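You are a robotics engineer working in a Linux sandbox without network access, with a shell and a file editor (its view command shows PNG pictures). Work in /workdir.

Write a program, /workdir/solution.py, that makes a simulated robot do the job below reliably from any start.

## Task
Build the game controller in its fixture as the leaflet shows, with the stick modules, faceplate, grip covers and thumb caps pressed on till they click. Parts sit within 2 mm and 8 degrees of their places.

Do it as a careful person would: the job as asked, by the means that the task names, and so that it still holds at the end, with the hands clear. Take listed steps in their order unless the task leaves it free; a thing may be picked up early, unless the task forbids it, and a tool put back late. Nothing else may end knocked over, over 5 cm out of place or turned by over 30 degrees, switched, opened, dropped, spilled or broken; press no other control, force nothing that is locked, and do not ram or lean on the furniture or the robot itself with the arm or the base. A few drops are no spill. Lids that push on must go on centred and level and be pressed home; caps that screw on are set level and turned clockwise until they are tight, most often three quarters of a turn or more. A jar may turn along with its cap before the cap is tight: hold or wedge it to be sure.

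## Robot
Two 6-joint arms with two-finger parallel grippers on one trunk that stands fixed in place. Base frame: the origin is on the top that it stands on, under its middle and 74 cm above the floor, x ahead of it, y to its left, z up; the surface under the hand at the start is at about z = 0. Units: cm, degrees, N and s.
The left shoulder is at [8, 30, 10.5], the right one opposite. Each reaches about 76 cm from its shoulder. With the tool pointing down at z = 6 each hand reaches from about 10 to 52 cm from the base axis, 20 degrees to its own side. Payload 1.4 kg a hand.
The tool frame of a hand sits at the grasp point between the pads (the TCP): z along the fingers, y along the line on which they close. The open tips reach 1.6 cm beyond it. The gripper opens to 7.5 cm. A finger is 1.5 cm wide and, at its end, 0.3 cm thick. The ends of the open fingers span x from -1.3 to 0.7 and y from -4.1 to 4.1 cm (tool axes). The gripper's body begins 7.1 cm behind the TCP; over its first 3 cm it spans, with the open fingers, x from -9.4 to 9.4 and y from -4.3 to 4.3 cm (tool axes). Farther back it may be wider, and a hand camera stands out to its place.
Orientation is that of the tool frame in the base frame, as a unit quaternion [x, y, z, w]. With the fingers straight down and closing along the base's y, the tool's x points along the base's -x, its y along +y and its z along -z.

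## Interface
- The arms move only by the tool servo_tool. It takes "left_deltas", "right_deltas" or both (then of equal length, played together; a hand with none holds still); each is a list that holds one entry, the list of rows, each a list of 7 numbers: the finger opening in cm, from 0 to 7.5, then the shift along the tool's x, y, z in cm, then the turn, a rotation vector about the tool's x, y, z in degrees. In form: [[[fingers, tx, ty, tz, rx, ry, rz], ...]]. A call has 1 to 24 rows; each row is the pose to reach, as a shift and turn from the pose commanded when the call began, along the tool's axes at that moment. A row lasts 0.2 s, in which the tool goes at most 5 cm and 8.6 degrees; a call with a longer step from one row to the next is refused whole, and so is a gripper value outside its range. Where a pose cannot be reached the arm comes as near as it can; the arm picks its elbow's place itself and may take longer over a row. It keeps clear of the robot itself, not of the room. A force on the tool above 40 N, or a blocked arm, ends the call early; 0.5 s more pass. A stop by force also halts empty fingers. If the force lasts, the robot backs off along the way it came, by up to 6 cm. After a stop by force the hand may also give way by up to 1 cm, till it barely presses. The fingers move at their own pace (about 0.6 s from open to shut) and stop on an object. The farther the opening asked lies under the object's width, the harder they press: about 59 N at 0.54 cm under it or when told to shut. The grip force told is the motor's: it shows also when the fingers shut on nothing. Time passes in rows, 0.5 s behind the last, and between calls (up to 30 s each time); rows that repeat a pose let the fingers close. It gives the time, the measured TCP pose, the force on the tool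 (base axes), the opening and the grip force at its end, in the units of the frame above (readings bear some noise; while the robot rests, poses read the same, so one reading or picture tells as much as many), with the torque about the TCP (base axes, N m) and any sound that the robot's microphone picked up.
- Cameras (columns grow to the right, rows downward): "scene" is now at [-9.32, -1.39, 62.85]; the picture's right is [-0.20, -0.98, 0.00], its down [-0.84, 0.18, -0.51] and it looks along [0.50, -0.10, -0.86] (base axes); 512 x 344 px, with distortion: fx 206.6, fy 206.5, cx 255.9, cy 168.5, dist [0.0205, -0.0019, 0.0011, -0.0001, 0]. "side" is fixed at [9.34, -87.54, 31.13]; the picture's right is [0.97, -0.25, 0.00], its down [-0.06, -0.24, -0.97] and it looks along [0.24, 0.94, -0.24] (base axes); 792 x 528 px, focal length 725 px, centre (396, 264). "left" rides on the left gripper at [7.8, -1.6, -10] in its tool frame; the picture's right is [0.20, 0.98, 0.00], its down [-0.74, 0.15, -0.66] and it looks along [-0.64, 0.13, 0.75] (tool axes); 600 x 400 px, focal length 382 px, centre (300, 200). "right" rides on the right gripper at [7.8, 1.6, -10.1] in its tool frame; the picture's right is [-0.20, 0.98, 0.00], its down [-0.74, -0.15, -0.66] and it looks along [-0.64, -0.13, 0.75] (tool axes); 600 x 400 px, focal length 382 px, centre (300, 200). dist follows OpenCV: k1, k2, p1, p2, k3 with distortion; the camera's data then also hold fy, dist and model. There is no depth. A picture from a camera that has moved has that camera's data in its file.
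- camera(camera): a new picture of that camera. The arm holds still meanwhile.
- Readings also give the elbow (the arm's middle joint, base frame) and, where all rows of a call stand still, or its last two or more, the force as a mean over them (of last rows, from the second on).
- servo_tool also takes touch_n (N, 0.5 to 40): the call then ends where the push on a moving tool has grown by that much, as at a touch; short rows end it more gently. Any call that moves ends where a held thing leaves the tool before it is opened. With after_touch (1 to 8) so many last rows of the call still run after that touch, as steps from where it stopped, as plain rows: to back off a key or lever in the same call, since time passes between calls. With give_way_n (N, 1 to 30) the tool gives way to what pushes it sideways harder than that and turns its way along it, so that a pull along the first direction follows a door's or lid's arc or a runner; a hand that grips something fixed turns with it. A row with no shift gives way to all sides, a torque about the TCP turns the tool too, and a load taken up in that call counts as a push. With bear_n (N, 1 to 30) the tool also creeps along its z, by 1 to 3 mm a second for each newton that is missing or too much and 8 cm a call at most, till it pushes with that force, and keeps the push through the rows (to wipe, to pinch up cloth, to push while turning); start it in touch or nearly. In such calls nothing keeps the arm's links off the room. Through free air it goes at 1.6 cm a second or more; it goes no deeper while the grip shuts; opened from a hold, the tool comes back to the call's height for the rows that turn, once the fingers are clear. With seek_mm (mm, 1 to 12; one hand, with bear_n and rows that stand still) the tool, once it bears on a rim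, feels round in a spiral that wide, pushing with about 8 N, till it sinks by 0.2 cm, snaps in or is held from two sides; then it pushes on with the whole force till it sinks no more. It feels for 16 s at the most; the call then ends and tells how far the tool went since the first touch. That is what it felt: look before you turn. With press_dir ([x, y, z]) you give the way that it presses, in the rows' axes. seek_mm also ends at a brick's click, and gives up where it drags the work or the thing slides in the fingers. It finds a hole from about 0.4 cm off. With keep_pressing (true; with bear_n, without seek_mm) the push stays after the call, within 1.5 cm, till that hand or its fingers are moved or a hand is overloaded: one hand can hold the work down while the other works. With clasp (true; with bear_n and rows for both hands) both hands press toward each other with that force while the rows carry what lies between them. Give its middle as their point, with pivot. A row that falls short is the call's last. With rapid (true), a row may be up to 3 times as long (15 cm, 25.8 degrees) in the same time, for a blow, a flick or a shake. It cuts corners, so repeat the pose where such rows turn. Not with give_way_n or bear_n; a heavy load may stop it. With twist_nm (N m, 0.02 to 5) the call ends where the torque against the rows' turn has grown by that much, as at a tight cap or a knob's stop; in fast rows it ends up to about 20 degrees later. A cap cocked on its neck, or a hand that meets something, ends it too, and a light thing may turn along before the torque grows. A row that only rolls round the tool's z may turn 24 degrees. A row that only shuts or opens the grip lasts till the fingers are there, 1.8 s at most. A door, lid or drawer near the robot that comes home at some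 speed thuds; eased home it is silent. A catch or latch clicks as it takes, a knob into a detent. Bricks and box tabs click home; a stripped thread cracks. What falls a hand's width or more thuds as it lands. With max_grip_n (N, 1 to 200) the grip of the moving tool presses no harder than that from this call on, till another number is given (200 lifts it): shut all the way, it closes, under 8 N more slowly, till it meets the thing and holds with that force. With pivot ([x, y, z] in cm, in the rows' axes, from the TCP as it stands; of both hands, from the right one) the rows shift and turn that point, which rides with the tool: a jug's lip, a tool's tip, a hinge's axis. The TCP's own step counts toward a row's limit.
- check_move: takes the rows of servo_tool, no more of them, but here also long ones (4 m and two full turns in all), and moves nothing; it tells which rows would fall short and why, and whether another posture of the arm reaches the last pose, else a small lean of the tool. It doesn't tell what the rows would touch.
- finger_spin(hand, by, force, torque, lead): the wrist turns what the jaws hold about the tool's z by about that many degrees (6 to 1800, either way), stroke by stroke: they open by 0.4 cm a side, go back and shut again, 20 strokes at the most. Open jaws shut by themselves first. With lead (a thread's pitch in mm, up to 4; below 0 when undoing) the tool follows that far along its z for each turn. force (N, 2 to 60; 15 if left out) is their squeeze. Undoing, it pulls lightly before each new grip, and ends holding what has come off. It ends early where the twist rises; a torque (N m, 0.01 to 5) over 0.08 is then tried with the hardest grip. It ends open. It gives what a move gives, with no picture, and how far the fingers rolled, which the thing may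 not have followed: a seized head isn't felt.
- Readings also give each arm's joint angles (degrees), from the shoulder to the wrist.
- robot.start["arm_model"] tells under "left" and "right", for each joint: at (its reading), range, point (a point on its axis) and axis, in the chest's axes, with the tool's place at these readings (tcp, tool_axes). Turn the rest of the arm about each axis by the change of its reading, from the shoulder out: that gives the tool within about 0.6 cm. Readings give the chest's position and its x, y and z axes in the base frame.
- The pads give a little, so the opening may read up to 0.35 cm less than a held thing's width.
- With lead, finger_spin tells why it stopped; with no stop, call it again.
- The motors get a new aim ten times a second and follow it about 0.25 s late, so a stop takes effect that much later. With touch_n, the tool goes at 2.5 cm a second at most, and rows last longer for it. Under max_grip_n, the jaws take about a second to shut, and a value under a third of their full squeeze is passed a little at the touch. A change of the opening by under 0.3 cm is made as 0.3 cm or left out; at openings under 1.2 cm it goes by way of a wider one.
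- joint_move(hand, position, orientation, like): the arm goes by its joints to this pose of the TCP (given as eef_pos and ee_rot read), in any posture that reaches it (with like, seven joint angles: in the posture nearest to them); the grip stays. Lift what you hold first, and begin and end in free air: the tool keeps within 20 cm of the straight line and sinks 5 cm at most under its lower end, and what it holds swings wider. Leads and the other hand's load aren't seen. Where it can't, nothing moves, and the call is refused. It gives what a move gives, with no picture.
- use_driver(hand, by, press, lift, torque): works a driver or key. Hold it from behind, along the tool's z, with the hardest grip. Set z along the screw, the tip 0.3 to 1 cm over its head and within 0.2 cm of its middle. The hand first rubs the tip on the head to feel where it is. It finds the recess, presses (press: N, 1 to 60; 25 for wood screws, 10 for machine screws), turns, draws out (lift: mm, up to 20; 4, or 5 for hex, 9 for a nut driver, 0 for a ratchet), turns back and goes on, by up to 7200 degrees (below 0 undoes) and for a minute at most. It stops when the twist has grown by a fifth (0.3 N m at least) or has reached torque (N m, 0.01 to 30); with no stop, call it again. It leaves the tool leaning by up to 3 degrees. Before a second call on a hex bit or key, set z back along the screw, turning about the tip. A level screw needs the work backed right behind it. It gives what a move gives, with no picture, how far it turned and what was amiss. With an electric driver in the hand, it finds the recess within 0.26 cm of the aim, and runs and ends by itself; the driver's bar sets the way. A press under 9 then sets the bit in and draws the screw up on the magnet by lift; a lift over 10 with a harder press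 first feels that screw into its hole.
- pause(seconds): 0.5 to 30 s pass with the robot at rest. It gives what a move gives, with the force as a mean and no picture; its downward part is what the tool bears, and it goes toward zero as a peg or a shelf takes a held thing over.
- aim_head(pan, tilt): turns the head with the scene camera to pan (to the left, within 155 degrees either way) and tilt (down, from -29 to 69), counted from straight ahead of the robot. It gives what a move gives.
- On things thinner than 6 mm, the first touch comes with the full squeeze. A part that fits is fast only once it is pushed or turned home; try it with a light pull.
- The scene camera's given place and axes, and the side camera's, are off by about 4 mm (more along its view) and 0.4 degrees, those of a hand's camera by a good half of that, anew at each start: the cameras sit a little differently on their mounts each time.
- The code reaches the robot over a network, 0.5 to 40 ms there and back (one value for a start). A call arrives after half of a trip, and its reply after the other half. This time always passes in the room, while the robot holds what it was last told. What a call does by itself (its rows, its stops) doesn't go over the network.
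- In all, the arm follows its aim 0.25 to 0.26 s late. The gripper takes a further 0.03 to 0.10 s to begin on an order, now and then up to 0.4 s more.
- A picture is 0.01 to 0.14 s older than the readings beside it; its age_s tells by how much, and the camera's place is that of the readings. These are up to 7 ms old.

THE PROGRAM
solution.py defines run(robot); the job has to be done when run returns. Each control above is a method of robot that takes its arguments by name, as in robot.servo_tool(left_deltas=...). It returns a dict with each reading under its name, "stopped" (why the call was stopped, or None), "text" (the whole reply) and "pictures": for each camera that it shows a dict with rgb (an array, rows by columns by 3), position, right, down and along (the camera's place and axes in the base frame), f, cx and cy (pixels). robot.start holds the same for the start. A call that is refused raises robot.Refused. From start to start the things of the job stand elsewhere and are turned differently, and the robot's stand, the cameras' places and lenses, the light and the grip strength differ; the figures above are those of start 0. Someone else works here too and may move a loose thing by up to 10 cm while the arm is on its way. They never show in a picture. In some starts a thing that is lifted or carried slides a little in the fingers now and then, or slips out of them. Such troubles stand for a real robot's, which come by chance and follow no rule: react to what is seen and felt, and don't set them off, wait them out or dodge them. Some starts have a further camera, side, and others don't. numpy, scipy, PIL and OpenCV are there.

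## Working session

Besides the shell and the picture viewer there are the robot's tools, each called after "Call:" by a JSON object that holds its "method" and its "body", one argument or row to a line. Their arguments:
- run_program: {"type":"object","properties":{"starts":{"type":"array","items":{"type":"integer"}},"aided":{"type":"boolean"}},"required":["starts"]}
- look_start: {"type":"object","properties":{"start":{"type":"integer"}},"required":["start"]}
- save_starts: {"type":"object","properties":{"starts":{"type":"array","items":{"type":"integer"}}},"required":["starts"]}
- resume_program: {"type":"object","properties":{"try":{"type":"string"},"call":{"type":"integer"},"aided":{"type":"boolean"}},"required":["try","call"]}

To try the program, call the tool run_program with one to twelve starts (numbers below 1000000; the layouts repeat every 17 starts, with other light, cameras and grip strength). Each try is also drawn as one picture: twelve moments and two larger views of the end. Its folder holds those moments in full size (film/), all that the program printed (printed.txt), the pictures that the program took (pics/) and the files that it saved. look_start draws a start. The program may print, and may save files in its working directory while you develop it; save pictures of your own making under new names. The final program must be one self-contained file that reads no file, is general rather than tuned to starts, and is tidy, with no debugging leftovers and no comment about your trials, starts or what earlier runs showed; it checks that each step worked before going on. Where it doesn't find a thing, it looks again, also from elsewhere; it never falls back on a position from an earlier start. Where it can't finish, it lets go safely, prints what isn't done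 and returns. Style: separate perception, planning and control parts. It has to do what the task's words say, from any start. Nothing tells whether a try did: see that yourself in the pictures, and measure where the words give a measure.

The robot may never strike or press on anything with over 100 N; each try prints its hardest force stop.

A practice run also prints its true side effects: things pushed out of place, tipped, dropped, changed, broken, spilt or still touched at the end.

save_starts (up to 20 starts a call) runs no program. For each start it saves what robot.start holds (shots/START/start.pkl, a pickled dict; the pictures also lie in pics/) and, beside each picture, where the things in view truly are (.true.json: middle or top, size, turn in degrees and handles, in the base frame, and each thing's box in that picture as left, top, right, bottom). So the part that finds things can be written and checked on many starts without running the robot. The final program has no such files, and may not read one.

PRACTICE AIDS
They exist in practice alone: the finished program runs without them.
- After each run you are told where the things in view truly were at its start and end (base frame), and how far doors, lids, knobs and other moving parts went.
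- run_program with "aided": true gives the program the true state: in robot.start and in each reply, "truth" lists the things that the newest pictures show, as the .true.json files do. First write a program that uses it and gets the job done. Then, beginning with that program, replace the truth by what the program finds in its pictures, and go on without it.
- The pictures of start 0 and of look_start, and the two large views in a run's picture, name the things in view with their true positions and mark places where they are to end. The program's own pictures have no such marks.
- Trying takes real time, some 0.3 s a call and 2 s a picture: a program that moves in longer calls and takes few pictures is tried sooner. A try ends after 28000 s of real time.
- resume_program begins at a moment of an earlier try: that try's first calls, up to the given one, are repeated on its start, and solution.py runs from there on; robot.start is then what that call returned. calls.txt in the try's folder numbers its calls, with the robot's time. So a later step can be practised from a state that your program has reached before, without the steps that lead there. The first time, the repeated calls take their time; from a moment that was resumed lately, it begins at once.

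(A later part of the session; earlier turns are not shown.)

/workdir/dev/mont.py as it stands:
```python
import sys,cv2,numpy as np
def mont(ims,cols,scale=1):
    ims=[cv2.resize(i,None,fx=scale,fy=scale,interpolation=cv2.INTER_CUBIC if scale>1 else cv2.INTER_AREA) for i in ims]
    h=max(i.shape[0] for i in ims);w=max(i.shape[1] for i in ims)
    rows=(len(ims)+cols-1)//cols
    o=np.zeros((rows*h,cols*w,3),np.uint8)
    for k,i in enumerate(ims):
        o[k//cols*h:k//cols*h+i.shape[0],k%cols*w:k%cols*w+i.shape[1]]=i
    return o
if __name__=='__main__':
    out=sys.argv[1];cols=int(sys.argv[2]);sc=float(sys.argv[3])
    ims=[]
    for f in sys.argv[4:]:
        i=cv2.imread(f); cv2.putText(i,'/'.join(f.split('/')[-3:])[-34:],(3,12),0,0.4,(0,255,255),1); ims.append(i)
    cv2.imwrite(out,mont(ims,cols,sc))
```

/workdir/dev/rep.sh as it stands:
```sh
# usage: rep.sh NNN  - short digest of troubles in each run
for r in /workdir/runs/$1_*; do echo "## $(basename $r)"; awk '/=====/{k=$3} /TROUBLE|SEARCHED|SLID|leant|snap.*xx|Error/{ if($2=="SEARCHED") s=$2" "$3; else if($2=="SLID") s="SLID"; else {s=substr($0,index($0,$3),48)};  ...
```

Call:
{"method": "run_program", "body": {
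  "starts": [87,76,101,75,79,90]
}}

```text
start 87: the program ran to its end; ended at 1273 s after 1128 calls; force stops 0; side effects: none; picture: runs/040_start87/film.png
truly, at the start (base frame, cm): battery pack middle [13.1, 6.0, 0.5], turned 175.0 degrees; main circuit board middle [41.6, 7.2, 1.8], turned -90.0 degrees; rumble motor middle [19.3, 8.5, 0.7], turned -59.0 degrees; shoulder button middle [17.0, -20.3, 0.8], turned 124.0 degrees; rumble motor middle [41.0, 20.2, 0.7], turned -75.0 degrees; shoulder button middle [48.3, -1.7, 0.8], turned -51.0 degrees; yellow face button middle [43.2, -15.1, 0.9], turned -99.0 degrees; red face button middle [26.2, -47.5, 1.3], turned 12.0 degrees; blue face button middle [15.3, -41.9, 0.9], turned 74.0 degrees; green face button middle [31.2, -42.7, 1.3], turned 89.0 degrees; direction pad middle [46.7, -9.3, 1.0], turned -107.0 degrees; centre button middle [15.9, -51.2, 0.8], turned 99.0 degrees; white faceplate middle [40.9, -39.2, 1.5], turned -90.0 degrees; orange stick module middle [62.1, -1.1, 1.1], turned 152.0 degrees; orange thumb cap middle [20.8, -8.0, 0.9], turned -170.0 degrees; left grip cover middle [26.4, -0.2, 1.4], turned 37.0 degrees
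truly, at the end (base frame, cm): battery pack middle [32.7, -16.1, 2.0], turned 89.0 degrees; main circuit board middle [32.9, -16.1, 3.0], turned -90.0 degrees; rumble motor middle [28.7, -22.5, 2.9], turned -90.0 degrees; rumble motor middle [28.7, -9.6, 2.9], turned -90.0 degrees; shoulder button middle [36.2, -12.1, 2.8], turned -90.0 degrees; yellow face button middle [34.5, -21.4, 4.4], turned 80.0 degrees; red face button middle [33.3, -22.5, 4.4], turned 88.0 degrees; blue face button middle [32.1, -21.3, 4.4], turned -166.0 degrees; green face button middle [33.3, -20.1, 4.4], turned 117.0 degrees; direction pad middle [33.4, -10.7, 4.5], turned -90.0 degrees; centre button middle [34.5, -16.1, 4.3], turned -90.0 degrees; white faceplate middle [33.2, -16.1, 3.8], turned -90.0 degrees; orange stick module middle [32.0, -14.1, 3.8], turned -91.0 degrees; orange thumb cap middle [32.0, -14.0, 5.0], turned -123.0 degrees; left grip cover middle [28.4, -9.8, 3.7], turned -90.0 degrees; purple stick module middle [32.0, -18.3, 3.8], turned -90.0 degrees
done
702 722 MB

start 76: the program ran to its end; ended at 1375 s after 1198 calls; force stops 0; side effects: none; picture: runs/040_start76/film.png
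truly, at the start (base frame, cm): battery pack middle [36.2, 15.2, 0.5], turned 178.0 degrees; main circuit board middle [36.6, 32.2, 1.8], turned -90.0 degrees; rumble motor middle [42.5, 16.6, 0.7], turned -51.0 degrees; shoulder button middle [31.1, 20.9, 0.8], turned 110.0 degrees; rumble motor middle [10.2, 15.8, 0.7], turned 101.0 degrees; shoulder button middle [44.9, 23.8, 0.8], turned -5.0 degrees; yellow face button middle [38.6, 4.7, 0.9], turned -142.0 degrees; red face button middle [7.5, 1.4, 0.9], turned 96.0 degrees; blue face button middle [26.8, -19.9, 1.3], turned -176.0 degrees; green face button middle [16.1, -20.6, 0.9], turned 136.0 degrees; direction pad middle [19.4, -9.7, 1.4], turned 22.0 degrees; centre button middle [26.2, -3.4, 0.8], turned 16.0 degrees; white faceplate middle [35.9, -14.2, 1.5], turned -90.0 degrees; orange stick module middle [12.8, 26.1, 1.1], turned -9.0 degrees; orange thumb cap middle [12.9, -7.1, 0.9], turned 124.0 degrees; left grip cover middle [48.6, 37.2, 1.0], turned 73.0 degrees
truly, at the end (base frame, cm): battery pack middle [27.6, 9.0, 2.0], turned 90.0 degrees; main circuit board middle [27.9, 9.0, 3.0], turned -90.0 degrees; rumble motor middle [23.6, 2.5, 2.9], turned -90.0 degrees; shoulder button middle [31.2, 5.0, 2.8], turned -90.0 degrees; rumble motor middle [23.7, 15.5, 2.9], turned -90.0 degrees; shoulder button middle [31.2, 13.0, 2.8], turned -90.0 degrees; yellow face button middle [29.5, 3.7, 4.4], turned 39.0 degrees; red face button middle [28.3, 2.5, 4.4], turned -113.0 degrees; blue face button middle [27.1, 3.7, 4.4], turned -87.0 degrees; green face button middle [28.4, 4.9, 4.4], turned -76.0 degrees; direction pad middle [28.4, 14.3, 4.5], turned -90.0 degrees; centre button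 middle [29.6, 9.0, 4.3], turned 90.0 degrees; white faceplate middle [28.2, 9.0, 3.8], turned -90.0 degrees; orange stick module middle [27.1, 11.0, 3.8], turned -90.0 degrees; orange thumb cap middle [27.1, 11.1, 5.0], turned 47.0 degrees; left grip cover middle [23.4, 15.2, 3.7], turned -90.0 degrees
done
753 706 MB

start 101: the program ran to its end; ended at 1874 s after 1567 calls; force stops 0; side effects: none; picture: runs/040_start101/film.png
truly, at the start (base frame, cm): battery pack middle [30.7, 13.8, 0.9], turned -56.0 degrees; main circuit board middle [41.0, 11.9, 1.8], turned -91.0 degrees; rumble motor middle [19.6, 25.5, 0.7], turned 169.0 degrees; shoulder button middle [49.2, -5.9, 0.8], turned 150.0 degrees; rumble motor middle [10.1, 15.8, 0.7], turned -73.0 degrees; shoulder button middle [37.5, 26.8, 0.8], turned 59.0 degrees; yellow face button middle [22.6, -21.1, 0.9], turned 22.0 degrees; red face button middle [19.8, -8.9, 0.9], turned -162.0 degrees; blue face button middle [47.2, -20.1, 0.9], turned -143.0 degrees; green face button middle [20.4, -45.5, 0.9], turned -46.0 degrees; direction pad middle [12.6, -23.2, 1.0], turned -130.0 degrees; centre button middle [17.3, -26.6, 0.8], turned -148.0 degrees; white faceplate middle [40.9, -34.2, 1.5], turned -90.0 degrees; orange stick module middle [19.2, 13.3, 1.1], turned -78.0 degrees; orange thumb cap middle [18.5, -23.2, 0.9], turned 8.0 degrees; left grip cover middle [43.3, 29.4, 1.0], turned 120.0 degrees
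truly, at the end (base frame, cm): battery pack middle [32.7, -11.0, 2.0], turned -90.0 degrees; main circuit board middle [33.0, -11.0, 3.0], turned -90.0 degrees; shoulder button middle [36.2, -7.0, 2.8], turned -90.0 degrees; rumble motor middle [28.8, -17.5, 2.9], turned -90.0 degrees; shoulder button middle [36.2, -15.0, 2.8], turned -90.0 degrees; yellow face button middle [34.6, -16.3, 4.4], turned 157.0 degrees; red face button middle [33.5, -17.5, 4.4], turned -116.0 degrees; blue face button middle [32.2, -16.3, 4.4], turned -73.0 degrees; green face button middle [33.5, -15.1, 4.4], turned -19.0 degrees; direction pad middle [12.6, -23.2, 1.0], turned -130.0 degrees; centre button middle [15.5, -2.0, 0.5], turned 0.0 degrees; white faceplate middle [33.3, -11.0, 3.8], turned -90.0 degrees; orange thumb cap middle [18.5, -23.2, 0.9], turned 8.0 degrees; left grip cover middle [28.4, -4.8, 3.7], turned -90.0 degrees; purple stick module middle [32.2, -13.2, 3.8], turned -90.0 degrees; purple thumb cap middle [21.0, -1.6, 0.9], turned 6.0 degrees
15 the centre button could not be seated
896 791 MB

start 75: the program ran to its end; ended at 1476 s after 1235 calls; force stops 0; side effects: none; picture: runs/040_start75/film.png
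truly, at the start (base frame, cm): battery pack middle [23.4, 20.1, 0.5], turned -112.0 degrees; main circuit board middle [41.6, 7.2, 1.8], turned -90.0 degrees; rumble motor middle [44.0, -11.4, 0.7], turned 77.0 degrees; shoulder button middle [16.8, -3.0, 0.8], turned 57.0 degrees; rumble motor middle [35.2, 24.4, 0.7], turned 95.0 degrees; shoulder button middle [25.5, 26.2, 0.8], turned 25.0 degrees; yellow face button middle [53.8, -43.4, 0.9], turned -63.0 degrees; red face button middle [15.6, -16.7, 0.9], turned 61.0 degrees; blue face button middle [47.3, -17.7, 0.9], turned -63.0 degrees; green face button middle [29.6, -30.7, 1.3], turned 128.0 degrees; direction pad middle [36.6, -53.0, 1.0], turned -82.0 degrees; centre button middle [16.6, -29.6, 0.8], turned 73.0 degrees; white faceplate middle [40.9, -39.2, 1.5], turned -90.0 degrees; orange stick module middle [19.8, -9.5, 1.1], turned -16.0 degrees; orange thumb cap middle [42.2, -25.0, 0.9], turned -176.0 degrees; left grip cover middle [53.6, 11.6, 1.0], turned 129.0 degrees
truly, at the end (base frame, cm): battery pack middle [32.7, -16.1, 2.0], turned 90.0 degrees; main circuit board middle [32.9, -16.1, 3.0], turned -90.0 degrees; rumble motor middle [28.7, -9.6, 2.9], turned -90.0 degrees; shoulder button middle [36.2, -12.1, 2.8], turned -90.0 degrees; rumble motor middle [28.7, -22.6, 2.9], turned -90.0 degrees; shoulder button middle [36.2, -20.1, 2.8], turned -90.0 degrees; yellow face button middle [34.6, -21.3, 4.4], turned -36.0 degrees; red face button middle [33.4, -22.5, 4.4], turned 177.0 degrees; blue face button middle [32.2, -21.3, 4.4], turned 30.0 degrees; green face button middle [33.4, -20.1, 4.4], turned 130.0 degrees; direction pad middle [33.4, -10.7, 4.5], turned 90.0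 degrees; centre button middle [34.6, -16.1, 4.3], turned -90.0 degrees; white faceplate middle [33.2, -16.0, 3.8], turned -90.0 degrees; orange stick module middle [32.1, -14.0, 3.8], turned -90.0 degrees; orange thumb cap middle [32.1, -13.9, 5.0], turned 170.0 degrees; left grip cover middle [28.4, -9.8, 3.7], turned -90.0 degrees
done
793 752 MB

start 79: the program ran to its end; ended at 1580 s after 1379 calls; force stops 0; side effects: none; picture: runs/040_start79/film.png
truly, at the start (base frame, cm): battery pack middle [30.4, 32.1, 0.9], turned 171.0 degrees; main circuit board middle [41.6, 27.2, 1.8], turned -90.0 degrees; rumble motor middle [16.9, 31.3, 0.7], turned -149.0 degrees; shoulder button middle [16.8, 17.3, 0.8], turned 162.0 degrees; rumble motor middle [15.3, 23.3, 0.7], turned -77.0 degrees; shoulder button middle [27.7, -7.9, 0.8], turned 74.0 degrees; yellow face button middle [12.4, -16.0, 0.9], turned -78.0 degrees; red face button middle [14.0, -24.6, 0.9], turned 28.0 degrees; blue face button middle [26.8, -26.4, 1.3], turned -2.0 degrees; green face button middle [19.9, -22.0, 0.9], turned -120.0 degrees; direction pad middle [10.3, -10.9, 1.0], turned 19.0 degrees; centre button middle [48.4, -25.4, 0.8], turned 138.0 degrees; white faceplate middle [40.0, -18.0, 1.5], turned 83.0 degrees; orange stick module middle [17.3, 9.4, 1.1], turned 36.0 degrees; orange thumb cap middle [52.8, -31.4, 0.9], turned 89.0 degrees; left grip cover middle [56.2, 28.4, 1.0], turned -143.0 degrees
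truly, at the end (base frame, cm): battery pack middle [32.7, 4.0, 2.0], turned -90.0 degrees; main circuit board middle [32.9, 4.0, 3.0], turned -89.0 degrees; rumble motor middle [28.6, 10.5, 2.9], turned -89.0 degrees; shoulder button middle [36.2, 8.1, 2.8], turned -89.0 degrees; rumble motor middle [28.8, -2.5, 2.9], turned -89.0 degrees; shoulder button middle [36.2, 0.1, 2.8], turned -89.0 degrees; yellow face button middle [34.6, -1.2, 4.4], turned -165.0 degrees; red face button middle [33.4, -2.5, 4.4], turned 136.0 degrees; blue face button middle [32.2, -1.3, 4.4], turned 116.0 degrees; green face button middle [33.4, -0.1, 4.4], turned -154.0 degrees; direction pad middle [33.3, 9.3, 4.5], turned -90.0 degrees; centre button middle [34.6, 4.0, 4.3], turned -89.0 degrees; white faceplate middle [33.2, 4.1, 3.8], turned -89.0 degrees; orange stick module middle [32.1, 6.0, 3.8], turned -89.0 degrees; orange thumb cap middle [32.0, 6.1, 5.0], turned 133.0 degrees; left grip cover middle [28.3, 10.2, 3.7], turned -89.0 degrees
done
842 792 MB

start 90: the program ran to its end; ended at 1355 s after 1172 calls; force stops 0; side effects: none; picture: runs/040_start90/film.png
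truly, at the start (base frame, cm): battery pack middle [49.4, -25.3, 0.5], turned 113.0 degrees; main circuit board middle [44.8, 6.1, 1.8], turned -92.0 degrees; rumble motor middle [37.6, 18.5, 0.7], turned -53.0 degrees; shoulder button middle [34.9, 11.6, 1.2], turned 33.0 degrees; rumble motor middle [20.5, -3.4, 0.7], turned -122.0 degrees; shoulder button middle [17.8, -33.5, 0.8], turned -23.0 degrees; yellow face button middle [42.5, -18.0, 0.9], turned -119.0 degrees; red face button middle [37.8, -49.9, 1.3], turned -11.0 degrees; blue face button middle [50.7, -45.6, 1.3], turned -109.0 degrees; green face button middle [45.8, -37.0, 1.3], turned 159.0 degrees; direction pad middle [20.9, -41.0, 1.0], turned -149.0 degrees; centre button middle [50.3, -18.9, 0.8], turned 131.0 degrees; white faceplate middle [16.5, -16.3, 1.1], turned 65.0 degrees; orange stick module middle [15.4, 1.1, 1.1], turned -41.0 degrees; orange thumb cap middle [39.1, -40.6, 1.3], turned 91.0 degrees; left grip cover middle [16.8, 13.4, 1.0], turned 172.0 degrees
truly, at the end (base frame, cm): battery pack middle [32.6, -16.0, 2.0], turned 90.0 degrees; main circuit board middle [32.9, -16.1, 3.0], turned -90.0 degrees; rumble motor middle [28.7, -22.5, 2.9], turned -90.0 degrees; shoulder button middle [36.2, -20.0, 2.8], turned -90.0 degrees; rumble motor middle [28.7, -9.5, 2.9], turned -90.0 degrees; shoulder button middle [36.2, -12.0, 2.8], turned -90.0 degrees; red face button middle [33.4, -22.5, 4.4], turned 49.0 degrees; blue face button middle [32.2, -21.4, 4.4], turned 24.0 degrees; green face button middle [33.4, -20.1, 4.4], turned -155.0 degrees; direction pad middle [33.3, -10.7, 4.5], turned 0.0 degrees; centre button middle [34.6, -16.0, 4.3], turned -89.0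 degrees; white faceplate middle [33.2, -16.0, 3.8], turned -90.0 degrees; orange stick module middle [32.0, -14.1, 3.8], turned -91.0 degrees; orange thumb cap middle [32.0, -14.0, 5.0], turned -75.0 degrees; left grip cover middle [28.4, -9.8, 3.7], turned -89.0 degrees; purple stick module middle [32.0, -18.3, 3.8], turned -91.0 degrees
done
743 737 MB
```

```bash
cd /workdir; bash dev/rep.sh 040 200; sed -n '/===== 15/,$p' runs/040_start101/log.txt | grep -v " trim " | cut -c1-220 | head -150
```

```text
## 040_start101
@153 the left arm has no free way; 0@166 the left arm has no free way; 1@215 the right arm has no free way; 1@220 the right arm has no free way; 2@278 the battery pack can't be brought there as it is;
## 040_start75
2@331 SLID; 2@331 SLID; 5@501 SLID; 6@545 SLID; 6@545 SLID; 11@808 SLID; 12@837 SLID; 12@837 SLID; 14@918 SLID; 14@918 SLID; 15@974 SLID; 15@974 SLID; 17@1114 SLID; 17@1114 SLID; 18@1185 SLID; 18@1201
## 040_start76
0@163 the left arm has no free way; 0@164 the left arm has no free way; 1@256 SLID; 9@748 SLID; 9@758 SLID; 9@758 SLID; 12@859 the right arm has no free way; 13@945 SLID; 14@953 the right arm has no f
## 040_start79
2@281 SEARCHED 13; 2@308 SLID; 10@768 SLID; 12@864 a move of the right arm was refused: row 1 steps; 12@865 a move of the right arm was refused: row 1 steps; 12@866 a move of the right arm was refused
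## 040_start87
2@273 SLID; 2@273 SLID; 12@822 SLID; 12@822 SLID; 13@830 the right arm has no free way; 
## 040_start90
@138 the right arm has no free way; 3@334 the shoulder button is not seen where it was; 3@355 SEARCHED 13; 8@673 SLID; 11@796 SLID; 11@796 SLID; 12@845 SLID; 15@950 SLID; 15@950 SLID; 18@1099 the fing
1028 ===== 15 centre button
1034 inspect 0.7 [-0.06 -0.04  0.1 ] 90.0
1036   >> right hand would fall short: row 13, 14, 15, 16, 18, 20, 22, 24 (row 13: the arm would meet the robot's body; short by 1.1 cm and 1.0 degrees; no clear posture reaches the last pose from here; it does with the 
1036 MOVE right 39.7 [ 17.16 -26.71   0.89] pitch 25 w 1.48 LOOSE 3.7 gap -0.9 inf [15.25  4.25] 30
1038   >> right hand would fall short: row 13, 14, 15, 16, 18, 20, 22, 24 (row 13: the arm would meet the robot's body; short by 0.3 cm and 0.0 degrees; no clear posture reaches the last pose from here; it does with the 
1038 MOVE right 39.7 [ 17.16 -26.71   0.89] pitch 25 w 1.48 LOOSE 2.1 gap -0.5 inf [15.25  4.25] 30
1040   >> right hand would fall short: row 13, 14, 15, 16, 17, 18, 19, 20, 21, 22, 23, 24 (row 13: the arm would meet the robot's body; short by 1.6 cm and 3.0 degrees; no clear posture reaches the last pose from here; i
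1040 MOVE right 44.3 [ 17.16 -26.71   0.89] pitch 35 w 1.48 LOOSE 3.0 gap -1.3 inf [15.25 -0.25] 30
1042   >> right hand would fall short: row 13, 14, 15, 16, 18, 19, 20, 21, 22, 23, 24 (row 13: the arm would meet the robot's body; short by 1.0 cm and 2.0 degrees; no clear posture reaches the last pose from here; it do
1042 MOVE right 44.3 [ 17.16 -26.71   0.89] pitch 35 w 1.48 LOOSE 2.1 gap -1.0 inf [15.25 -0.25] 30
1044   >> right hand would fall short: row 16, 18, 20, 21, 22, 23, 24 (row 16: the arm would meet the robot's body; short by 2.2 cm and 0.0 degrees; no clear posture reaches the last pose from here; it does with the tool
1044 MOVE right 39.9 [ 17.16 -26.71   0.89] pitch 15 w 1.48 LOOSE 3.7 gap -0.4 inf [15.25  4.25] 40
1046   >> right hand would fall short: row 16, 21, 22, 23, 24 (row 16: the arm would meet the robot's body; short by 2.2 cm and 0.0 degrees; no clear posture reaches the last pose from here; it does with the tool turned 
1046 MOVE right 39.9 [ 17.16 -26.71   0.89] pitch 15 w 1.48 LOOSE 2.1 gap -0.4 inf [15.25  4.25] 40
1048   >> right hand would fall short: row 16, 21, 22, 23, 24 (row 16: the arm would meet the robot's body; short by 1.1 cm and 0.0 degrees; no clear posture reaches the last pose from here; it does with the tool turned 
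1048 MOVE right 41.1 [ 17.16 -26.71   0.89] pitch 5 w 1.48 LOOSE 3.7 gap -0.4 inf [15.25 -4.75] 50
1050   >> right hand would fall short: row 16, 21, 22, 23, 24 (row 16: the arm would meet the robot's body; short by 1.1 cm and 0.0 degrees; no clear posture reaches the last pose from here; it does with the tool turned 
1050 MOVE right 41.1 [ 17.16 -26.71   0.89] pitch 5 w 1.48 LOOSE 2.1 gap -0.4 inf [15.25 -4.75] 50
1052   >> right hand would fall short: row 18, 20 (row 18: the arm would meet the robot's body; short by 0.3 cm and 1.0 degrees; no clear posture reaches the last pose from here; it does with the tool turned by [-13.0, -
1052 MOVE right 42.8 [ 17.16 -26.71   0.89] pitch 5 w 1.69 LOOSE 3.9 gap -0.1 2 [15.25 -4.75] 50
1054 MOVE right 42.8 [ 17.16 -26.71   0.89] pitch 5 w 1.69 LOOSE 2.3 gap 0.5 0 [15.25 -4.75] 50
1056   >> right hand would fall short: row 13, 14, 15, 16, 17, 18, 19, 20, 21, 22, 23, 24 (row 13: the arm would meet the robot's body; short by 0.3 cm and 0.0 degrees; no clear posture reaches the last pose from here; i
1056 MOVE right 43.5 [ 17.16 -26.71   0.89] pitch -25 w 1.69 LOOSE 3.9 gap -0.5 inf [15.25 -0.25] 50
1058   >> right hand would fall short: row 14, 15, 16, 18, 20, 21, 22, 23, 24 (row 14: the arm would meet the robot's body; short by 0.6 cm and 1.0 degrees; no clear posture reaches the last pose from here; it does with 
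1058 MOVE right 43.5 [ 17.16 -26.71   0.89] pitch -25 w 1.69 LOOSE 2.3 gap 0.1 inf [15.25 -0.25] 50
1060 MOVE right 43.5 [ 17.16 -26.71   0.89] pitch 5 w 1.71 LOOSE 3.9 gap 0.1 0 [19.75 -5.75] 50
1063 follow 0.49 [-0.03  0.12 -2.22  0.    0.41  0.28]
1066 follow 0.45 [ 0.    0.09 -0.08  0.22 -0.4  -0.16]
1068 grip 1.79 1.7129624336163372 28.3
1069 hold 0.39 [-0.    0.03  0.03 -0.02 -0.49  0.17]
1073 track 0.5
1080   >> stopped in row 1 (right hand): the held thing left the tool; the commanded pose is now the measured one
1081 TROUBLE the right arm was stopped: stopped in row 1 (right hand): the held thing left the tool; the commanded pose is now the measured one
1081 MISHAP 
1081 PRINT Starting again on the centre button: the right arm was stopped: stopped in row 1 (right hand): the held thing left the tool; the commanded pose is now the measured one
1096 SEARCHED 13 [array([20.43, -9.65,  0.77])] []
1104 inspect 0.7 [ 0.1   0.49 -0.34] 90.0
1105 MOVE right 24.7 [20.53 -9.16  0.43] pitch -10 w 1.74  3.9 gap 9.3 0 [15.25 -0.25] 30
1108 follow 0.76 [-0.06 -0.17 -2.72 -0.03  0.01 -0.66]
1111 follow 0.03 [-0.04  0.11 -0.05  0.31 -0.07  0.15]
1111 TROUBLE the centre button is not seen where it was
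1111 MISHAP 
1111 PRINT Starting again on the centre button: the centre button is not seen where it was
1120 inspect -0.08 [ 0.84 -1.8   0.32] 0.0
1135 SEARCHED 13 [array([12.14, -8.  ,  0.76])] []
1143 inspect 0.57 [-0.25  0.19 -0.34] 90.0
1144 MOVE right 28.8 [11.9  -7.81  0.42] pitch -10 w 1.74  3.9 gap 6.3 0 [15.25 -0.25] 30
1147 follow 0.76 [ 0.29 -0.13 -2.71  0.11  0.17  0.01]
1151 follow 0.72 [ 0.03  0.   -0.04  0.24 -0.01 -0.16]
1152 grip 1.71 1.74 27.5
1153 hold 0.82 [-0.02 -0.    0.05  0.   -0.39  0.04]
1157 SLID 0.68 0.89 0.03 [-0.04 -0.    0.01 -0.    3.23 -0.  ]
1157 track 0.68
1181 inspect 0.77 [-0.02  0.31 -0.5 ] 90.0
1184 MOVE left 23.1 [15.75  1.05  0.44] pitch 20 w 1.74  3.9 gap 5.3 0 [15.25  4.25] 30
1187 follow 0.61 [ 0.03 -0.35 -2.8  -0.72 -0.13 -0.14]
1191 follow 0.58 [ 0.13 -0.35 -0.09 -1.   -0.28  0.03]
1204 grip 1.71 1.74 27.8
1205 hold 0.52 [-0.21  0.02  0.18 -0.1   0.43  0.28]
1210 SLID 0.81 0.96 0.11 [ 0.05  0.    0.12 -0.    0.61 -0.  ]
1210 SLID 0.81 0.96 0.12 [ 0.06  0.    0.12 -0.    0.61 -0.  ]
1210 track 0.81
1226 inspect 0.75 [-0.16 -0.79 -1.01] 90.0
1230   >> left hand would fall short: row 24 (row 24: the arm would meet the robot's body; short by 0.3 cm and 1.0 degrees; no clear posture reaches the last pose from here; it does with the tool turned by [8.0, 13.0, 2.
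1230 MOVE left 25.4 [14.76  3.17  0.43] pitch -10 w 1.74  3.9 gap 2.3 1 [15.25 -0.25] 30
1232 MOVE left 25.4 [14.76  3.17  0.43] pitch -10 w 1.74  2.3 gap 3.1 0 [15.25 -0.25] 30
1234 MOVE left 27.2 [14.76  3.17  0.43] pitch 0 w 1.74  3.9 gap 2.6 0 [15.25 -0.25] 40
1237 follow 0.72 [ 0.05 -0.19 -2.66 -0.52 -0.57 -0.26]
1244 follow 0.63 [ 0.07 -0.28 -0.03 -1.04  0.02 -0.44]
1250 grip 1.72 1.74 26.9
1251 hold 0.73 [-0.06  0.02  0.   -0.01 -1.44  0.01]
1255 SLID 0.58 0.8 -0.24 [-0.06  0.    0.02  0.    5.61 -0.  ]
1255 track 0.58
1271 inspect 0.77 [ 0.06 -0.26 -0.48] 90.0
1274 MOVE left 23.7 [15.32 -0.82  0.43] pitch -10 w 1.74  3.9 gap 6.0 0 [15.25 -0.25] 30
1277 follow 0.66 [ 0.14  0.06 -2.85 -0.02  0.19  0.11]
1280 follow 0.52 [-0.02 -0.17 -0.15 -0.23 -0.15  0.17]
1285 grip 1.72 1.74 28.0
1286 hold 0.65 [-0.1   0.01  0.05 -0.03  0.94  0.06]
1290 track 0.5
1312 inspect 0.55 [ 0.05 -0.45 -0.49] 90.0
1315 MOVE left 25.9 [15.18 -2.09  0.4 ] pitch 0 w 1.74  3.9 gap 6.4 0 [15.25 -0.25] 40
1318 follow 0.73 [ 0.5  -0.07 -2.87 -0.34 -0.29  0.12]
1325 follow 0.52 [ 0.08 -0.23 -0.14 -0.37 -0.05  0.18]
1331 grip 1.72 1.74 28.9
1332 hold 0.71 [-0.14  0.03  0.04  0.05 -1.18 -0.12]
1336 track 0.55
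1358 inspect 0.79 [ 0.12 -0.24 -0.45] 90.0
1361 MOVE left 23.7 [15.27 -1.64  0.44] pitch -10 w 1.74  3.9 gap 5.7 0 [15.25 -0.25] 30
1364 follow 0.66 [ 0.18  0.04 -2.85 -0.12  0.15  0.3 ]
1367 follow 0.5 [-0.03 -0.2  -0.19 -0.13 -0.04  0.03]
1376 grip 1.72 1.74 28.1
1377 hold 0.68 [-0.18  0.01  0.05  0.02  1.31 -0.05]
1381 track 0.49
1403 inspect 0.62 [ 0.21 -0.46 -0.5 ] 90.0
1406 MOVE left 23.7 [15.38 -2.23  0.43] pitch -10 w 1.74  3.9 gap 5.7 0 [15.25 -0.25] 30
1409 follow 0.66 [ 0.25 -0.06 -2.91 -0.02 -0.05 -0.12]
1413 follow 0.5 [ 0.03 -0.24 -0.19 -0.07 -0.07  0.43]
1422 grip 1.73 1.74 27.3
1423 hold 0.74 [-0.19  0.02  0.09 -0.04  1.4   0.1 ]
1427 track 0.51
1449 inspect 0.75 [ 0.22 -0.71 -0.49] 90.1
1452 MOVE left 23.7 [15.38 -2.41  0.44] pitch -10 w 1.74  3.9 gap 5.7 0 [15.25 -0.25] 30
1455 follow 0.65 [ 0.2  -0.01 -2.81 -0.19  0.05  0.17]
1458 follow 0.46 [ 0.23 -0.19 -0.21 -0.12 -0.07  0.75]
1467 grip 1.72 1.74 28.5
1468 hold 0.73 [-0.21  0.02  0.06  0.01  1.55  0.01]
1472 track 0.5
1492 inspect 0.79 [ 0.23 -0.39 -0.48] 90.0
1495 MOVE left 23.7 [15.32 -1.88  0.44] pitch -10 w 1.74  3.9 gap 5.7 0 [15.25 -0.25] 30
1498 follow 0.62 [ 0.15  0.02 -2.86 -0.19 -0.07  0.31]
1501 follow 0.47 [ 0.14 -0.24 -0.24 -0.21 -0.14 -0.12]
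1503 grip 1.72 1.74 28.1
1504 hold 0.71 [-0.08  0.01  0.08 -0.    1.56 -0.02]
1508 track 0.5
1532 inspect 0.78 [ 0.18 -0.47 -0.49] 90.0
1535 MOVE left 23.7 [15.46 -2.31  0.43] pitch -10 w 1.74  3.9 gap 5.8 0 [15.25 -0.25] 30
1538 follow 0.66 [ 0.15  0.05 -2.85 -0.13  0.01 -0.67]
1541 follow 0.52 [ 0.17 -0.2  -0.21 -0.22 -0.17  0.5 ]
1544 grip 1.72 1.74 27.7
1545 hold 0.73 [-0.03  0.01  0.08 -0.01  1.53 -0.03]
1549 track 0.49
1564 TROUBLE the centre button could not be seated
1564 Traceback (most recent call last):
  File "solution.py", line 2843, in run
    b.do(st)
    ~~~~^^^^
  File "solution.py", line 2754, in do
    raise Trouble("the %s %s" % (step.shape.name, "could not be seated" if thing else "was not found"))
<run_path>.Trouble: the centre button could not be seated
```

```bash
cd /workdir; bash dev/rep.sh 040 3000 | sed 's/[0-9]*@[0-9]* SLID; //g'; cat dev/rs.py dev/core.py dev/vw.py | head -90; grep -n "refused" runs/040_start79/log.txt | head -5 | cut -c1-300
```

```text
## 040_start101
@153 the left arm has no free way; 0@166 the left arm has no free way; 1@215 the right arm has no free way; 1@220 the right arm has no free way; 2@278 the battery pack can't be brought there as it is; 9@709 the right arm was stopped: stopped in row 18 (ri; 9@729 SEARCHED 13; 15@1081 the right arm was stopped: stopped in row 1 (rig; 15@1096 SEARCHED 13; 15@1111 the centre button is not seen where it was; 15@1135 SEARCHED 13; 15@1564 the centre button could not be seated; 
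## 040_start75

## 040_start76
0@163 the left arm has no free way; 0@164 the left arm has no free way; 12@859 the right arm has no free way; 14@953 the right arm has no free way; 
## 040_start79
2@281 SEARCHED 13; 12@864 a move of the right arm was refused: row 1 steps; 12@865 a move of the right arm was refused: row 1 steps; 12@866 a move of the right arm was refused: row 1 steps; 12@867 a move of the right arm was refused: row 1 steps; 12@868 a move of the right arm was refused: row 1 steps; 12@869 a move of the right arm was refused: row 1 steps; 12@870 a move of the right arm was refused: row 1 steps; 12@872 the right arm has no free way; 12@873 the right arm has no free way; 12@875 a move of the right arm was refused: row 1 steps; 12@876 the right arm has no free way; 12@877 a move of the right arm was refused: row 1 steps; 12@878 the right arm has no free way; 17@1201 the right forearm leant on something, up to 6 N; 17@1203 the right forearm leant on something, up to 5 N; 18@1275 the fingers missed the purple thumb cap; 18@1297 SEARCHED 13; 
## 040_start87
13@830 the right arm has no free way; 
## 040_start90
@138 the right arm has no free way; 3@334 the shoulder button is not seen where it was; 3@355 SEARCHED 13; 18@1099 the fingers missed the purple thumb cap; 
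from core import *
exec(open('/workdir/dev/exp/x.py').read().split('def state(b)')[1].join(['def state(b)','']));NCALL=[0]
def at_state(r,k):
    class R: pass
    return restore(R,pickle.load(open(f'/workdir/runs/{r}/state{k}.pkl','rb')),Job)
import glob,pickle,sys,os,time,json
for _f in sorted(glob.glob('/workdir/src/*.py')):
    exec(compile(open(_f).read(),_f,'exec'))
np.set_printoptions(precision=3,suppress=True,linewidth=200,legacy="1.25")
LOG=SHOW=lambda *a:None
from mont import mont
def camT(p): return pose(p['position'],Rotation.from_matrix(np.array([p['right'],p['down'],p['along']]).T).as_matrix())
def meas(r,h): return pose(r[h+'_eef_pos'],Rotation.from_quat(r[h+'_ee_rot']).as_matrix())
def overlay(view,E,at,zoom=2,box=None,gain=200,gamma=.7,size=None):
    if box is None: box=(0,0,view.width,view.height)
    x0,y0,x1,y1=box
    if size: zoom=size/max(x1-x0,y1-y0)
    M=np.array([[zoom,0,-(x0-.5)*zoom-.5],[0,zoom,-(y0-.5)*zoom-.5]])
    im=cv2.warpAffine(view.rgb[...,::-1].copy(),M,(int((x1-x0)*zoom),int((y1-y0)*zoom)),flags=cv2.INTER_CUBIC)
    im=(255*np.clip(im/gain,0,1)**gamma).astype(np.uint8)
    for e,a in zip(E,at):
        if not len(e.edge): continue
        p=view.project(apply(a,e.points))@M[:,:2].T+M[:,2]
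        w=e.residuals(a,1.5)[1]/np.maximum(e.weight,1e-6) if hasattr(e,'found') else np.ones(len(p))
        for q,ww in zip(p,w): cv2.circle(im,tuple(int(v) for v in q*8),8,(0,255,0) if ww>.35 else (0,0,255),-1,cv2.LINE_AA,3)
    return im[::-1,::-1].copy()
def loadrun(r):
    D=pickle.load(open(f'/workdir/runs/{r}/D2.pkl','rb'))
    class R: start=D['start']
    D['arms']={h:Arm(R,h) for h in('left','right')}
    for h,a in D['arms'].items(): a.calibration.values,a.calibration.mount,a.calibration.sightings=D['cal'][h]
    return D
def hv(D,s):
    return HandView(s['pic'],D['arms'][s['side']].calibration,s['q'],s['strain'],s['width'])

def load(r):
    D=pickle.load(open(f'/workdir/runs/{r}/D.pkl','rb'))
    class R: start=D['start']
    b=Bench(R);D['arms']={a.side:a for a in b.arms}
    for h,a in D['arms'].items(): c=a.calibration;c.values,c.mount,c.sightings,c.table_tone=D['cal'][h]
    b.world=World(D['fixture'],D['backdrop'],[a.chain.points[0] for a in b.arms]);b.D=D
    b.V=[hv(D,s) for s in D['S']];b.views=[hv(D,s) for s in D['C']]
    return b
def mosaic(V,cell=.2,z=.4,box=(0,70,-75,75)):
    x,y=np.mgrid[box[0]:box[1]:cell,box[2]:box[3]:cell];P=np.dstack([x,y,0*x+z]);o=np.zeros(x.shape+(3,),np.uint8);best=np.zeros(x.shape)
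    for v in V:
        c,ok=v.sample(v.rgb,P);d=v.camera[:3,3]-P;q=ok*d[...,2]/(d**2).sum(-1);k=q>best;o[k]=c[k][:,::-1];best[k]=q[k]
    return o
def crops(V,things,n=3,size=150):
    o=[]
    for th in things:
        for v in best_views(V,apply(th.at,th.shape.hull),n):
            seen=inv(v.camera)@th.at;f=Fit(v,th.shape.mesh,seen,carried_doubt(inv(seen),CAMERA_DOUBT));c=v.project(apply(seen,th.shape.middle));r=.9*th.shape.size*v.f/seen[2,3]+6
            o.append(overlay(v,[f.edges],[f.at],box=(c[0]-r,c[1]-r,c[0]+r,c[1]+r),size=size))
    return o
# usage: vw.py RUN x,y,z(fixture frame) radius_px call call ...
from core import *
b=load(sys.argv[1]);D=b.D;p=np.array(eval(sys.argv[2]));r=float(sys.argv[3]);ims=[]
calls=[int(c) for c in sys.argv[4:] if '-' not in c]+[k for c in sys.argv[4:] if '-' in c for k in range(int(c.split('-')[0]),int(c.split('-')[1])+1)]
for s in D['shots']:
    if s['call'] in calls:
        v=hv(D,s);c=v.project(apply(inv(v.camera)@(D['fixture'] if not os.environ.get('W') else np.eye(4)),p))
        im=overlay(v,[],[],box=(c[0]-r,c[1]-r,c[0]+r,c[1]+r),size=380)[:379,:379].copy();cv2.putText(im,str(s['call']),(4,16),0,.55,(0,255,255),1);ims.append(im)
n=min(4,len(ims));ims+=[0*ims[0]]*(-len(ims)%n)
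cv2.imwrite('v/s.png',np.vstack([np.hstack(ims[k:k+n]) for k in range(0,len(ims),n)]))
448:864 TROUBLE a move of the right arm was refused: row 1 steps farther than a row can; nothing moved
450:864 PRINT Starting again on the green face button: a move of the right arm was refused: row 1 steps farther than a row can; nothing moved
451:865 TROUBLE a move of the right arm was refused: row 1 steps farther than a row can; nothing moved
452:866 TROUBLE a move of the right arm was refused: row 1 steps farther than a row can; nothing moved
453:867 TROUBLE a move of the right arm was refused: row 1 steps farther than a row can; nothing moved
```

```bash
cd /workdir; sed -n '/===== 12/,/===== 13/p' runs/040_start79/log.txt | grep -v " trim " | cut -c1-330 | head -60; echo; sed -n '/===== 17/,$p' runs/040_start79/log.txt | grep -v " trim " | cut -c1-260 | head -70
```

```text
853 ===== 12 green face button
859 inspect 0.87 [-0.21 -0.04 -0.01] 0.0
860 MOVE right 1.5 [ 20.66 -21.64   0.84] pitch -10 w 1.07  3.3 gap 4.7 0  0
862   >> right hand out of reach, approached as far as the arm can: row 13 (row 13: the arm would meet the robot's body; short by 0.1 cm and 3.0 degrees)
863 follow 0.75 [ 2.5   1.52 -3.05  2.99 -2.84 64.16]
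864 TROUBLE a move of the right arm was refused: row 1 steps farther than a row can; nothing moved
864 MISHAP 
864 PRINT Starting again on the green face button: a move of the right arm was refused: row 1 steps farther than a row can; nothing moved
865 TROUBLE a move of the right arm was refused: row 1 steps farther than a row can; nothing moved
866 TROUBLE a move of the right arm was refused: row 1 steps farther than a row can; nothing moved
867 TROUBLE a move of the right arm was refused: row 1 steps farther than a row can; nothing moved
868 TROUBLE a move of the right arm was refused: row 1 steps farther than a row can; nothing moved
869 TROUBLE a move of the right arm was refused: row 1 steps farther than a row can; nothing moved
870 TROUBLE a move of the right arm was refused: row 1 steps farther than a row can; nothing moved
871   >> right hand would fall short: row 1 (row 1: the arm would meet the robot's body; short by 2.9 cm and 60.0 degrees; no clear posture reaches the last pose from here; it does with the tool turned by [-14.0, -4.0, -3.0] degrees about the base axes)
871 would miss [1]
872   >> right hand would fall short: row 22, 23, 24 (row 22: the arm would meet the robot's body; short by 0.4 cm and 0.0 degrees; no clear posture reaches the last pose from here; it does with the tool turned by [-14.0, -4.0, -2.0] degrees about the base ax
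872 would miss [22, 23, 24]
872 TROUBLE the right arm has no free way
873   >> right hand would fall short: row 11, 12, 13, 14, 15, 16, 17, 18, 19, 20, 21, 22, 23, 24 (row 11: the arm would meet the robot's body; short by 0.3 cm and 5.0 degrees; no clear posture reaches the last pose from here; it does with the tool turned by [
873 would miss [11, 12, 13, 14, 15, 16, 17, 18, 19, 20, 21, 22, 23, 24]
873 TROUBLE the right arm has no free way
874   >> right hand would fall short: row 1 (row 1: the arm would meet the robot's body; short by 3.1 cm and 64.0 degrees; another posture of the arm reaches the last pose)
874 would miss [1]
875 TROUBLE a move of the right arm was refused: row 1 steps farther than a row can; nothing moved
876   >> right hand would fall short: row 1, 22, 23, 24 (row 1: the arm would meet the robot's body; short by 3.0 cm and 65.0 degrees; no clear posture reaches the last pose from here; it does with the tool turned by [0.0, 15.0, -1.0] degrees about the base a
876 would miss [1, 22, 23, 24]
876 TROUBLE the right arm has no free way
877 TROUBLE a move of the right arm was refused: row 1 steps farther than a row can; nothing moved
878   >> right hand would fall short: row 11, 12, 13, 14, 15, 16, 17, 18, 19, 20, 21, 22, 23, 24 (row 11: joint 4 at its end (1 is at the shoulder); short by 2.1 cm and 5.0 degrees; no clear posture reaches the last pose from here; it does with the tool turne
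878 would miss [11, 12, 13, 14, 15, 16, 17, 18, 19, 20, 21, 22, 23, 24]
878 TROUBLE the right arm has no free way
890 inspect 0.9 [ 0.1   0.03 -0.02] 0.0
895 MOVE right 4.6 [ 20.87 -21.77   0.82] pitch 10 w 1.07  3.3 gap 4.2 0  0
898 follow 0.83 [ 0.08  0.08 -2.    0.07 -0.4   0.86]
901 follow 0.79 [ 0.12  0.12 -0.08  0.34 -0.62  0.13]
907 grip 0.97 1.07 27.8
908 hold 0.74 [-0.04 -0.01 -0.04 -0.01 -0.35 -0.01]
912 track 0.67
914 track 0.61
917 track 0.68
924 track 0.6
924 LOWERED [-0.02  0.02  1.19 -0.28  0.48 -2.46] 1.29 0.86
926 track 0.66
928 track 0.63
933 track 0.68
938 track 0.45
940 track 0.63
947 track 0.45
947 LOWERED [-0.02  0.02  0.53  0.47  2.05 -1.11] 1.29 0.12
951 CHECK 0.73 0.82 [-0.01  0.    0.05  0.76 -0.41  0.06] [0.73 0.68 0.13]
951 ===== 13 blue face button

1193 ===== 17 orange thumb cap
1201   >> the right forearm leant on something, up to 6 N
1202 inspect 0.91 [ 0.24 -0.12 -0.03] 0.0
1203   >> the right forearm leant on something, up to 5 N
1203 MOVE right 0.8 [ 53.76 -30.95   1.09] pitch -10 w 1.77  4.0 gap 18.9 0  0
1206 follow 0.84 [ 0.09 -0.13 -1.75 -0.46 -0.42 -0.71]
1210 follow 0.72 [-0.11  0.01 -0.2   0.14 -0.15  0.34]
1213 grip 1.58 1.77 1.6
1214 hold 0.81 [-0.05 -0.01 -0.05 -0.11  0.28 -0.01]
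1219 track 0.71
1221 track 0.63
1224 track 0.64
1227 track 0.65
1230 track 0.72
1230 LOWERED [-0.03  0.01  0.19  0.14  1.96 -1.79] 0.7 0.46
1234 CHECK 0.78 0.98 [-0.01 -0.01  0.06 -0.3  -0.4  -0.01] [0.78 0.68]
1249 PUSH [-0.09 -0.07  0.14]
1250   >> heard: snap
1250 press 12 [-0.9  0.2 11. ]
1251 PUSHED True [-0.09 -0.04  0.04]
1252 ===== 18 purple thumb cap
1261 inspect 0.85 [-0.05 -0.03 -0.01] 0.0
1262 MOVE right 0.0 [ 34.59 -30.76   1.1 ] pitch -10 w 1.77  4.0 gap 10.2 0  0
1266 follow 0.8 [-0.03 -0.15 -2.1  -0.17 -0.08  0.58]
1270 follow 0.75 [ 0.01 -0.02 -0.23 -0.04 -0.09  0.17]
1274 grip 0.97 1.77 18.4
1275 hold 0.63 [-0.09 -0.05  0.02 -0.01 -0.34  0.01]
1275 TROUBLE the fingers missed the purple thumb cap
1275 MISHAP 
1275 PRINT Starting again on the purple thumb cap: the fingers missed the purple thumb cap
1284 inspect 0.04 [ 0.36  1.73 -0.19] 74.5
1297 SEARCHED 13 [array([ 36.78, -29.12,   1.01])] []
1305 inspect 0.75 [-0.23 -0.01  0.15] 42.7
1306 MOVE right 4.6 [ 36.55 -29.13   1.15] pitch -23 w 1.77  4.0 gap 11.0 0  0
1309 follow 0.67 [ 0.07 -0.02 -2.36 -0.07  0.61  0.6 ]
1312 follow 0.64 [ 0.05  0.04 -0.2   0.04  0.26  0.07]
1314 grip 1.64 1.77 1.4
1315 hold 0.41 [-0.    0.2   0.07 -0.2   0.24  0.19]
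1320 track 0.32
1322 track 0.27
1327 track 0.31
1332 track 0.27
1335 track 0.3
1338 track 0.33
1345 track 0.26
1345 LOWERED [ 0.02 -0.01  0.2  -0.3   0.67 -3.24] 0.7 0.52
1349 CHECK 0.77 0.85 [-0.02  0.    0.05 -0.31 -0.09  0.05] [0.77 0.73]
1364 PUSH [-0.03 -0.03  0.12]
1365   >> heard: snap
1365 press 12 [ 0.   0.5 12.8]
1366 PUSHED True [-0.04 -0.07  0.01]
```

```bash
cd /workdir; sed -n '/===== 18/,$p' runs/040_start90/log.txt | grep -v " trim " | cut -c1-260 | head -40;  sed -n '/===== 3/,/===== 4/p' runs/040_start90/log.txt | grep -v " trim " | cut -c1-260 | head -40; sed -n '/===== 9/,/===== 10/p' runs/040_start101/log.txt | grep -v " trim " | cut -c1-260 | head -40; sed -n '/===== 2/,/===== 3/p' runs/040_start101/log.txt | grep -v " trim " | cut -c1-260 | head -40
```

```text
1079 ===== 18 purple thumb cap
1086 inspect 0.88 [ 0.25 -0.24 -0.53] 0.2
1087 MOVE right 0.5 [43.32 -7.33  0.97] pitch -10 w 1.77  4.0 gap 19.7 0  0
1090 follow 0.86 [ 0.1   0.12 -1.59  0.55 -0.4  -0.81]
1094 follow 0.76 [ 0.1   0.    0.02 -0.03 -0.17 -0.67]
1098 grip 0.97 1.77 19.1
1099 hold 0.51 [-0.01  0.16  0.02  0.02 -0.18  0.09]
1099 TROUBLE the fingers missed the purple thumb cap
1099 MISHAP 
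1099 PRINT Starting again on the purple thumb cap: the fingers missed the purple thumb cap
1108 inspect 0.66 [ 0.01 -1.15  0.52] 0.0
1109 MOVE right 3.0 [43.34 -8.48  1.49] pitch 10 w 1.77  4.0 gap 18.8 0  0
1112 follow 0.68 [ 0.27  0.29 -1.36  0.2  -0.98  0.55]
1118 follow 0.69 [ 0.01  0.11 -0.21  0.19  0.06  0.12]
1125 grip 1.62 1.77 1.1
1126 hold 0.57 [-0.06  0.05  0.1  -0.08 -0.23  0.07]
1130 track 0.54
1132 track 0.48
1137 track 0.43
1142 SLID 0.39 0.52 -0.08 [ 0.   -0.04  0.05 -2.05 -0.02  0.  ]
1142 track 0.39
1144 track 0.51
1149 track 0.42
1149 LOWERED [ 0.03  0.13  0.26 -1.44  2.06 -2.93] 0.7 0.62
1153 CHECK 0.78 0.84 [-0.01  0.    0.03  0.78 -0.12 -0.04] [0.78 0.72]
1166 PUSH [0.03 0.   0.15]
1167   >> heard: snap
1167 press 12 [-0.2 -1.  10.3]
1168 PUSHED True [0.04 0.03 0.05]
320 ===== 3 shoulder button
326 inspect 0.77 [0.01 0.04 0.  ] 0.2
328 MOVE right 8.1 [ 18.26 -33.08   0.81] pitch -20 w 1.33  3.5 gap 0.6 0  0
331 follow 0.8 [ 0.01 -0.04 -2.08 -0.12 -0.04  0.13]
334 follow 0.05 [ 0.14 -0.11 -0.15 -0.3  -0.53  0.36]
334 TROUBLE the shoulder button is not seen where it was
334 MISHAP 
334 PRINT Starting again on the shoulder button: the shoulder button is not seen where it was
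343 inspect 0.01 [-2.61 -1.59 -0.03] 0.0
355 SEARCHED 13 [array([35.2, 11.8,  1.2]), array([ 25.6 , -36.24,   0.79])] []
363 inspect 0.83 [-0.07  0.1   0.01] 0.2
364 MOVE right 5.2 [ 25.54 -36.14   0.8 ] pitch 0 w 2.42  4.6 gap 7.2 0  0
367 follow 0.78 [ 0.09 -0.01 -1.87 -0.06 -0.55  0.26]
370 follow 0.74 [ 0.07 -0.02  0.14  0.11 -0.69  0.15]
380 grip 2.31 2.42 27.7
381 hold 0.74 [ 0.   -0.    0.07 -0.01 -0.82 -0.07]
385 track 0.71
387 track 0.83
392 track 0.83
396 track 0.84
403 track 0.85
403 LOWERED [-0.09  0.    0.67 -0.22  0.07 -0.78] 0.71 0.88
405 track 0.82
407 track 0.85
412 track 0.81
414 track 0.82
419 track 0.83
419 LOWERED [-0.    0.01 -0.   -0.34  1.19  0.87] 0.71 0.17
423 CHECK 0.78 0.95 [-0.    0.    0.02 -0.28  3.44  0.06] [0.78 0.74]
423 ===== 4 shoulder button
678 ===== 9 right grip cover
687 inspect 0.95 [ 0.15  0.23 -0.  ] 0.0
689 MOVE right 1.7 [ 15.5  -42.61   0.91] pitch -10 w 3.75  6.0 gap 3.6 0  0
692 follow 0.96 [-0.07 -0.29 -2.54 -0.8  -0.7  -0.35]
696 follow 0.91 [ 0.04 -0.11  0.01 -0.48 -0.27 -0.14]
704 grip 3.7 3.75 27.8
705 hold 0.94 [ 0.04 -0.    0.06 -0.09  0.61 -0.19]
708   >> stopped in row 18 (right hand): the held thing left the tool; the commanded pose is now the measured one
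709 TROUBLE the right arm was stopped: stopped in row 18 (right hand): the held thing left the tool; the commanded pose is now the measured one
709 MISHAP 
709 PRINT Starting again on the right grip cover: the right arm was stopped: stopped in row 18 (right hand): the held thing left the tool; the commanded pose is now the measured one
729 SEARCHED 13 [array([ 26.48, -29.72,   1.31])] []
737 inspect 0.89 [0.01 0.03 0.03] 0.1
738 MOVE right 2.2 [ 26.48 -29.69   1.34] pitch -10 w 3.75  6.0 gap 5.0 0  0
741 follow 0.96 [ 0.01 -0.09 -2.51 -0.19  0.68  0.08]
744 follow 0.94 [ 0.14  0.09  0.1   0.35 -0.73 -0.31]
751 grip 3.69 3.75 29.0
752 hold 0.95 [-0.02  0.02 -0.07  0.09 -0.03  0.06]
756 track 0.67
758 track 0.59
763 track 0.61
767 track 0.56
774 track 0.76
774 LOWERED [-0.03 -0.04  0.18 -0.87  1.09  0.5 ] 0.45 0.64
775 press 12 [ 0.1 -0.6 12.3]
776   >> heard: snap
776 press 20 [-0.7  0.4 18.2]
779 ===== 10 faceplate
257 ===== 2 battery pack
265 inspect 0.81 [-0.01  0.05  0.01] 0.1
266 MOVE left 7.3 [30.72 13.66  0.87] pitch 10 w 4.6  6.8 gap 15.4 0  0
269 follow 0.85 [ 0.06 -0.14 -2.19  0.3  -0.83 -0.3 ]
272 follow 0.88 [ 0.07 -0.15 -0.08 -0.1  -0.87  0.07]
276 grip 4.5 4.6 28.4
277 hold 0.92 [ 0.    0.01 -0.    0.13 -2.   -0.21]
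278 TROUBLE the battery pack can't be brought there as it is held
278 MISHAP 
278 PRINT Starting again on the battery pack: the battery pack can't be brought there as it is held
282 track 0.91
302 inspect 0.87 [ 0.15 -0.32 -0.07] 0.4
303 MOVE right 5.1 [32.42  9.09  0.87] pitch 10 w 4.6  6.8 gap 8.1 0  0
306 follow 0.87 [-0.02 -0.02 -2.42 -0.2  -0.04  0.45]
309 follow 0.86 [-0.01  0.04 -0.05  0.1  -0.35  0.01]
310 grip 4.5 4.6 27.5
311 hold 0.91 [ 0.04 -0.    0.03 -0.07 -1.11  0.02]
315 track 0.8
317 track 0.85
321 track 0.85
324 track 0.86
327 track 0.85
330 track 0.89
330 LOWERED [-0.05  0.01  0.21 -0.36  0.78  0.07] 0.48 0.11
334 CHECK 0.95 0.77 [-0.    0.   -0.02  0.04  0.3  -0.18] [0.95]
334 ===== 3 shoulder button
```

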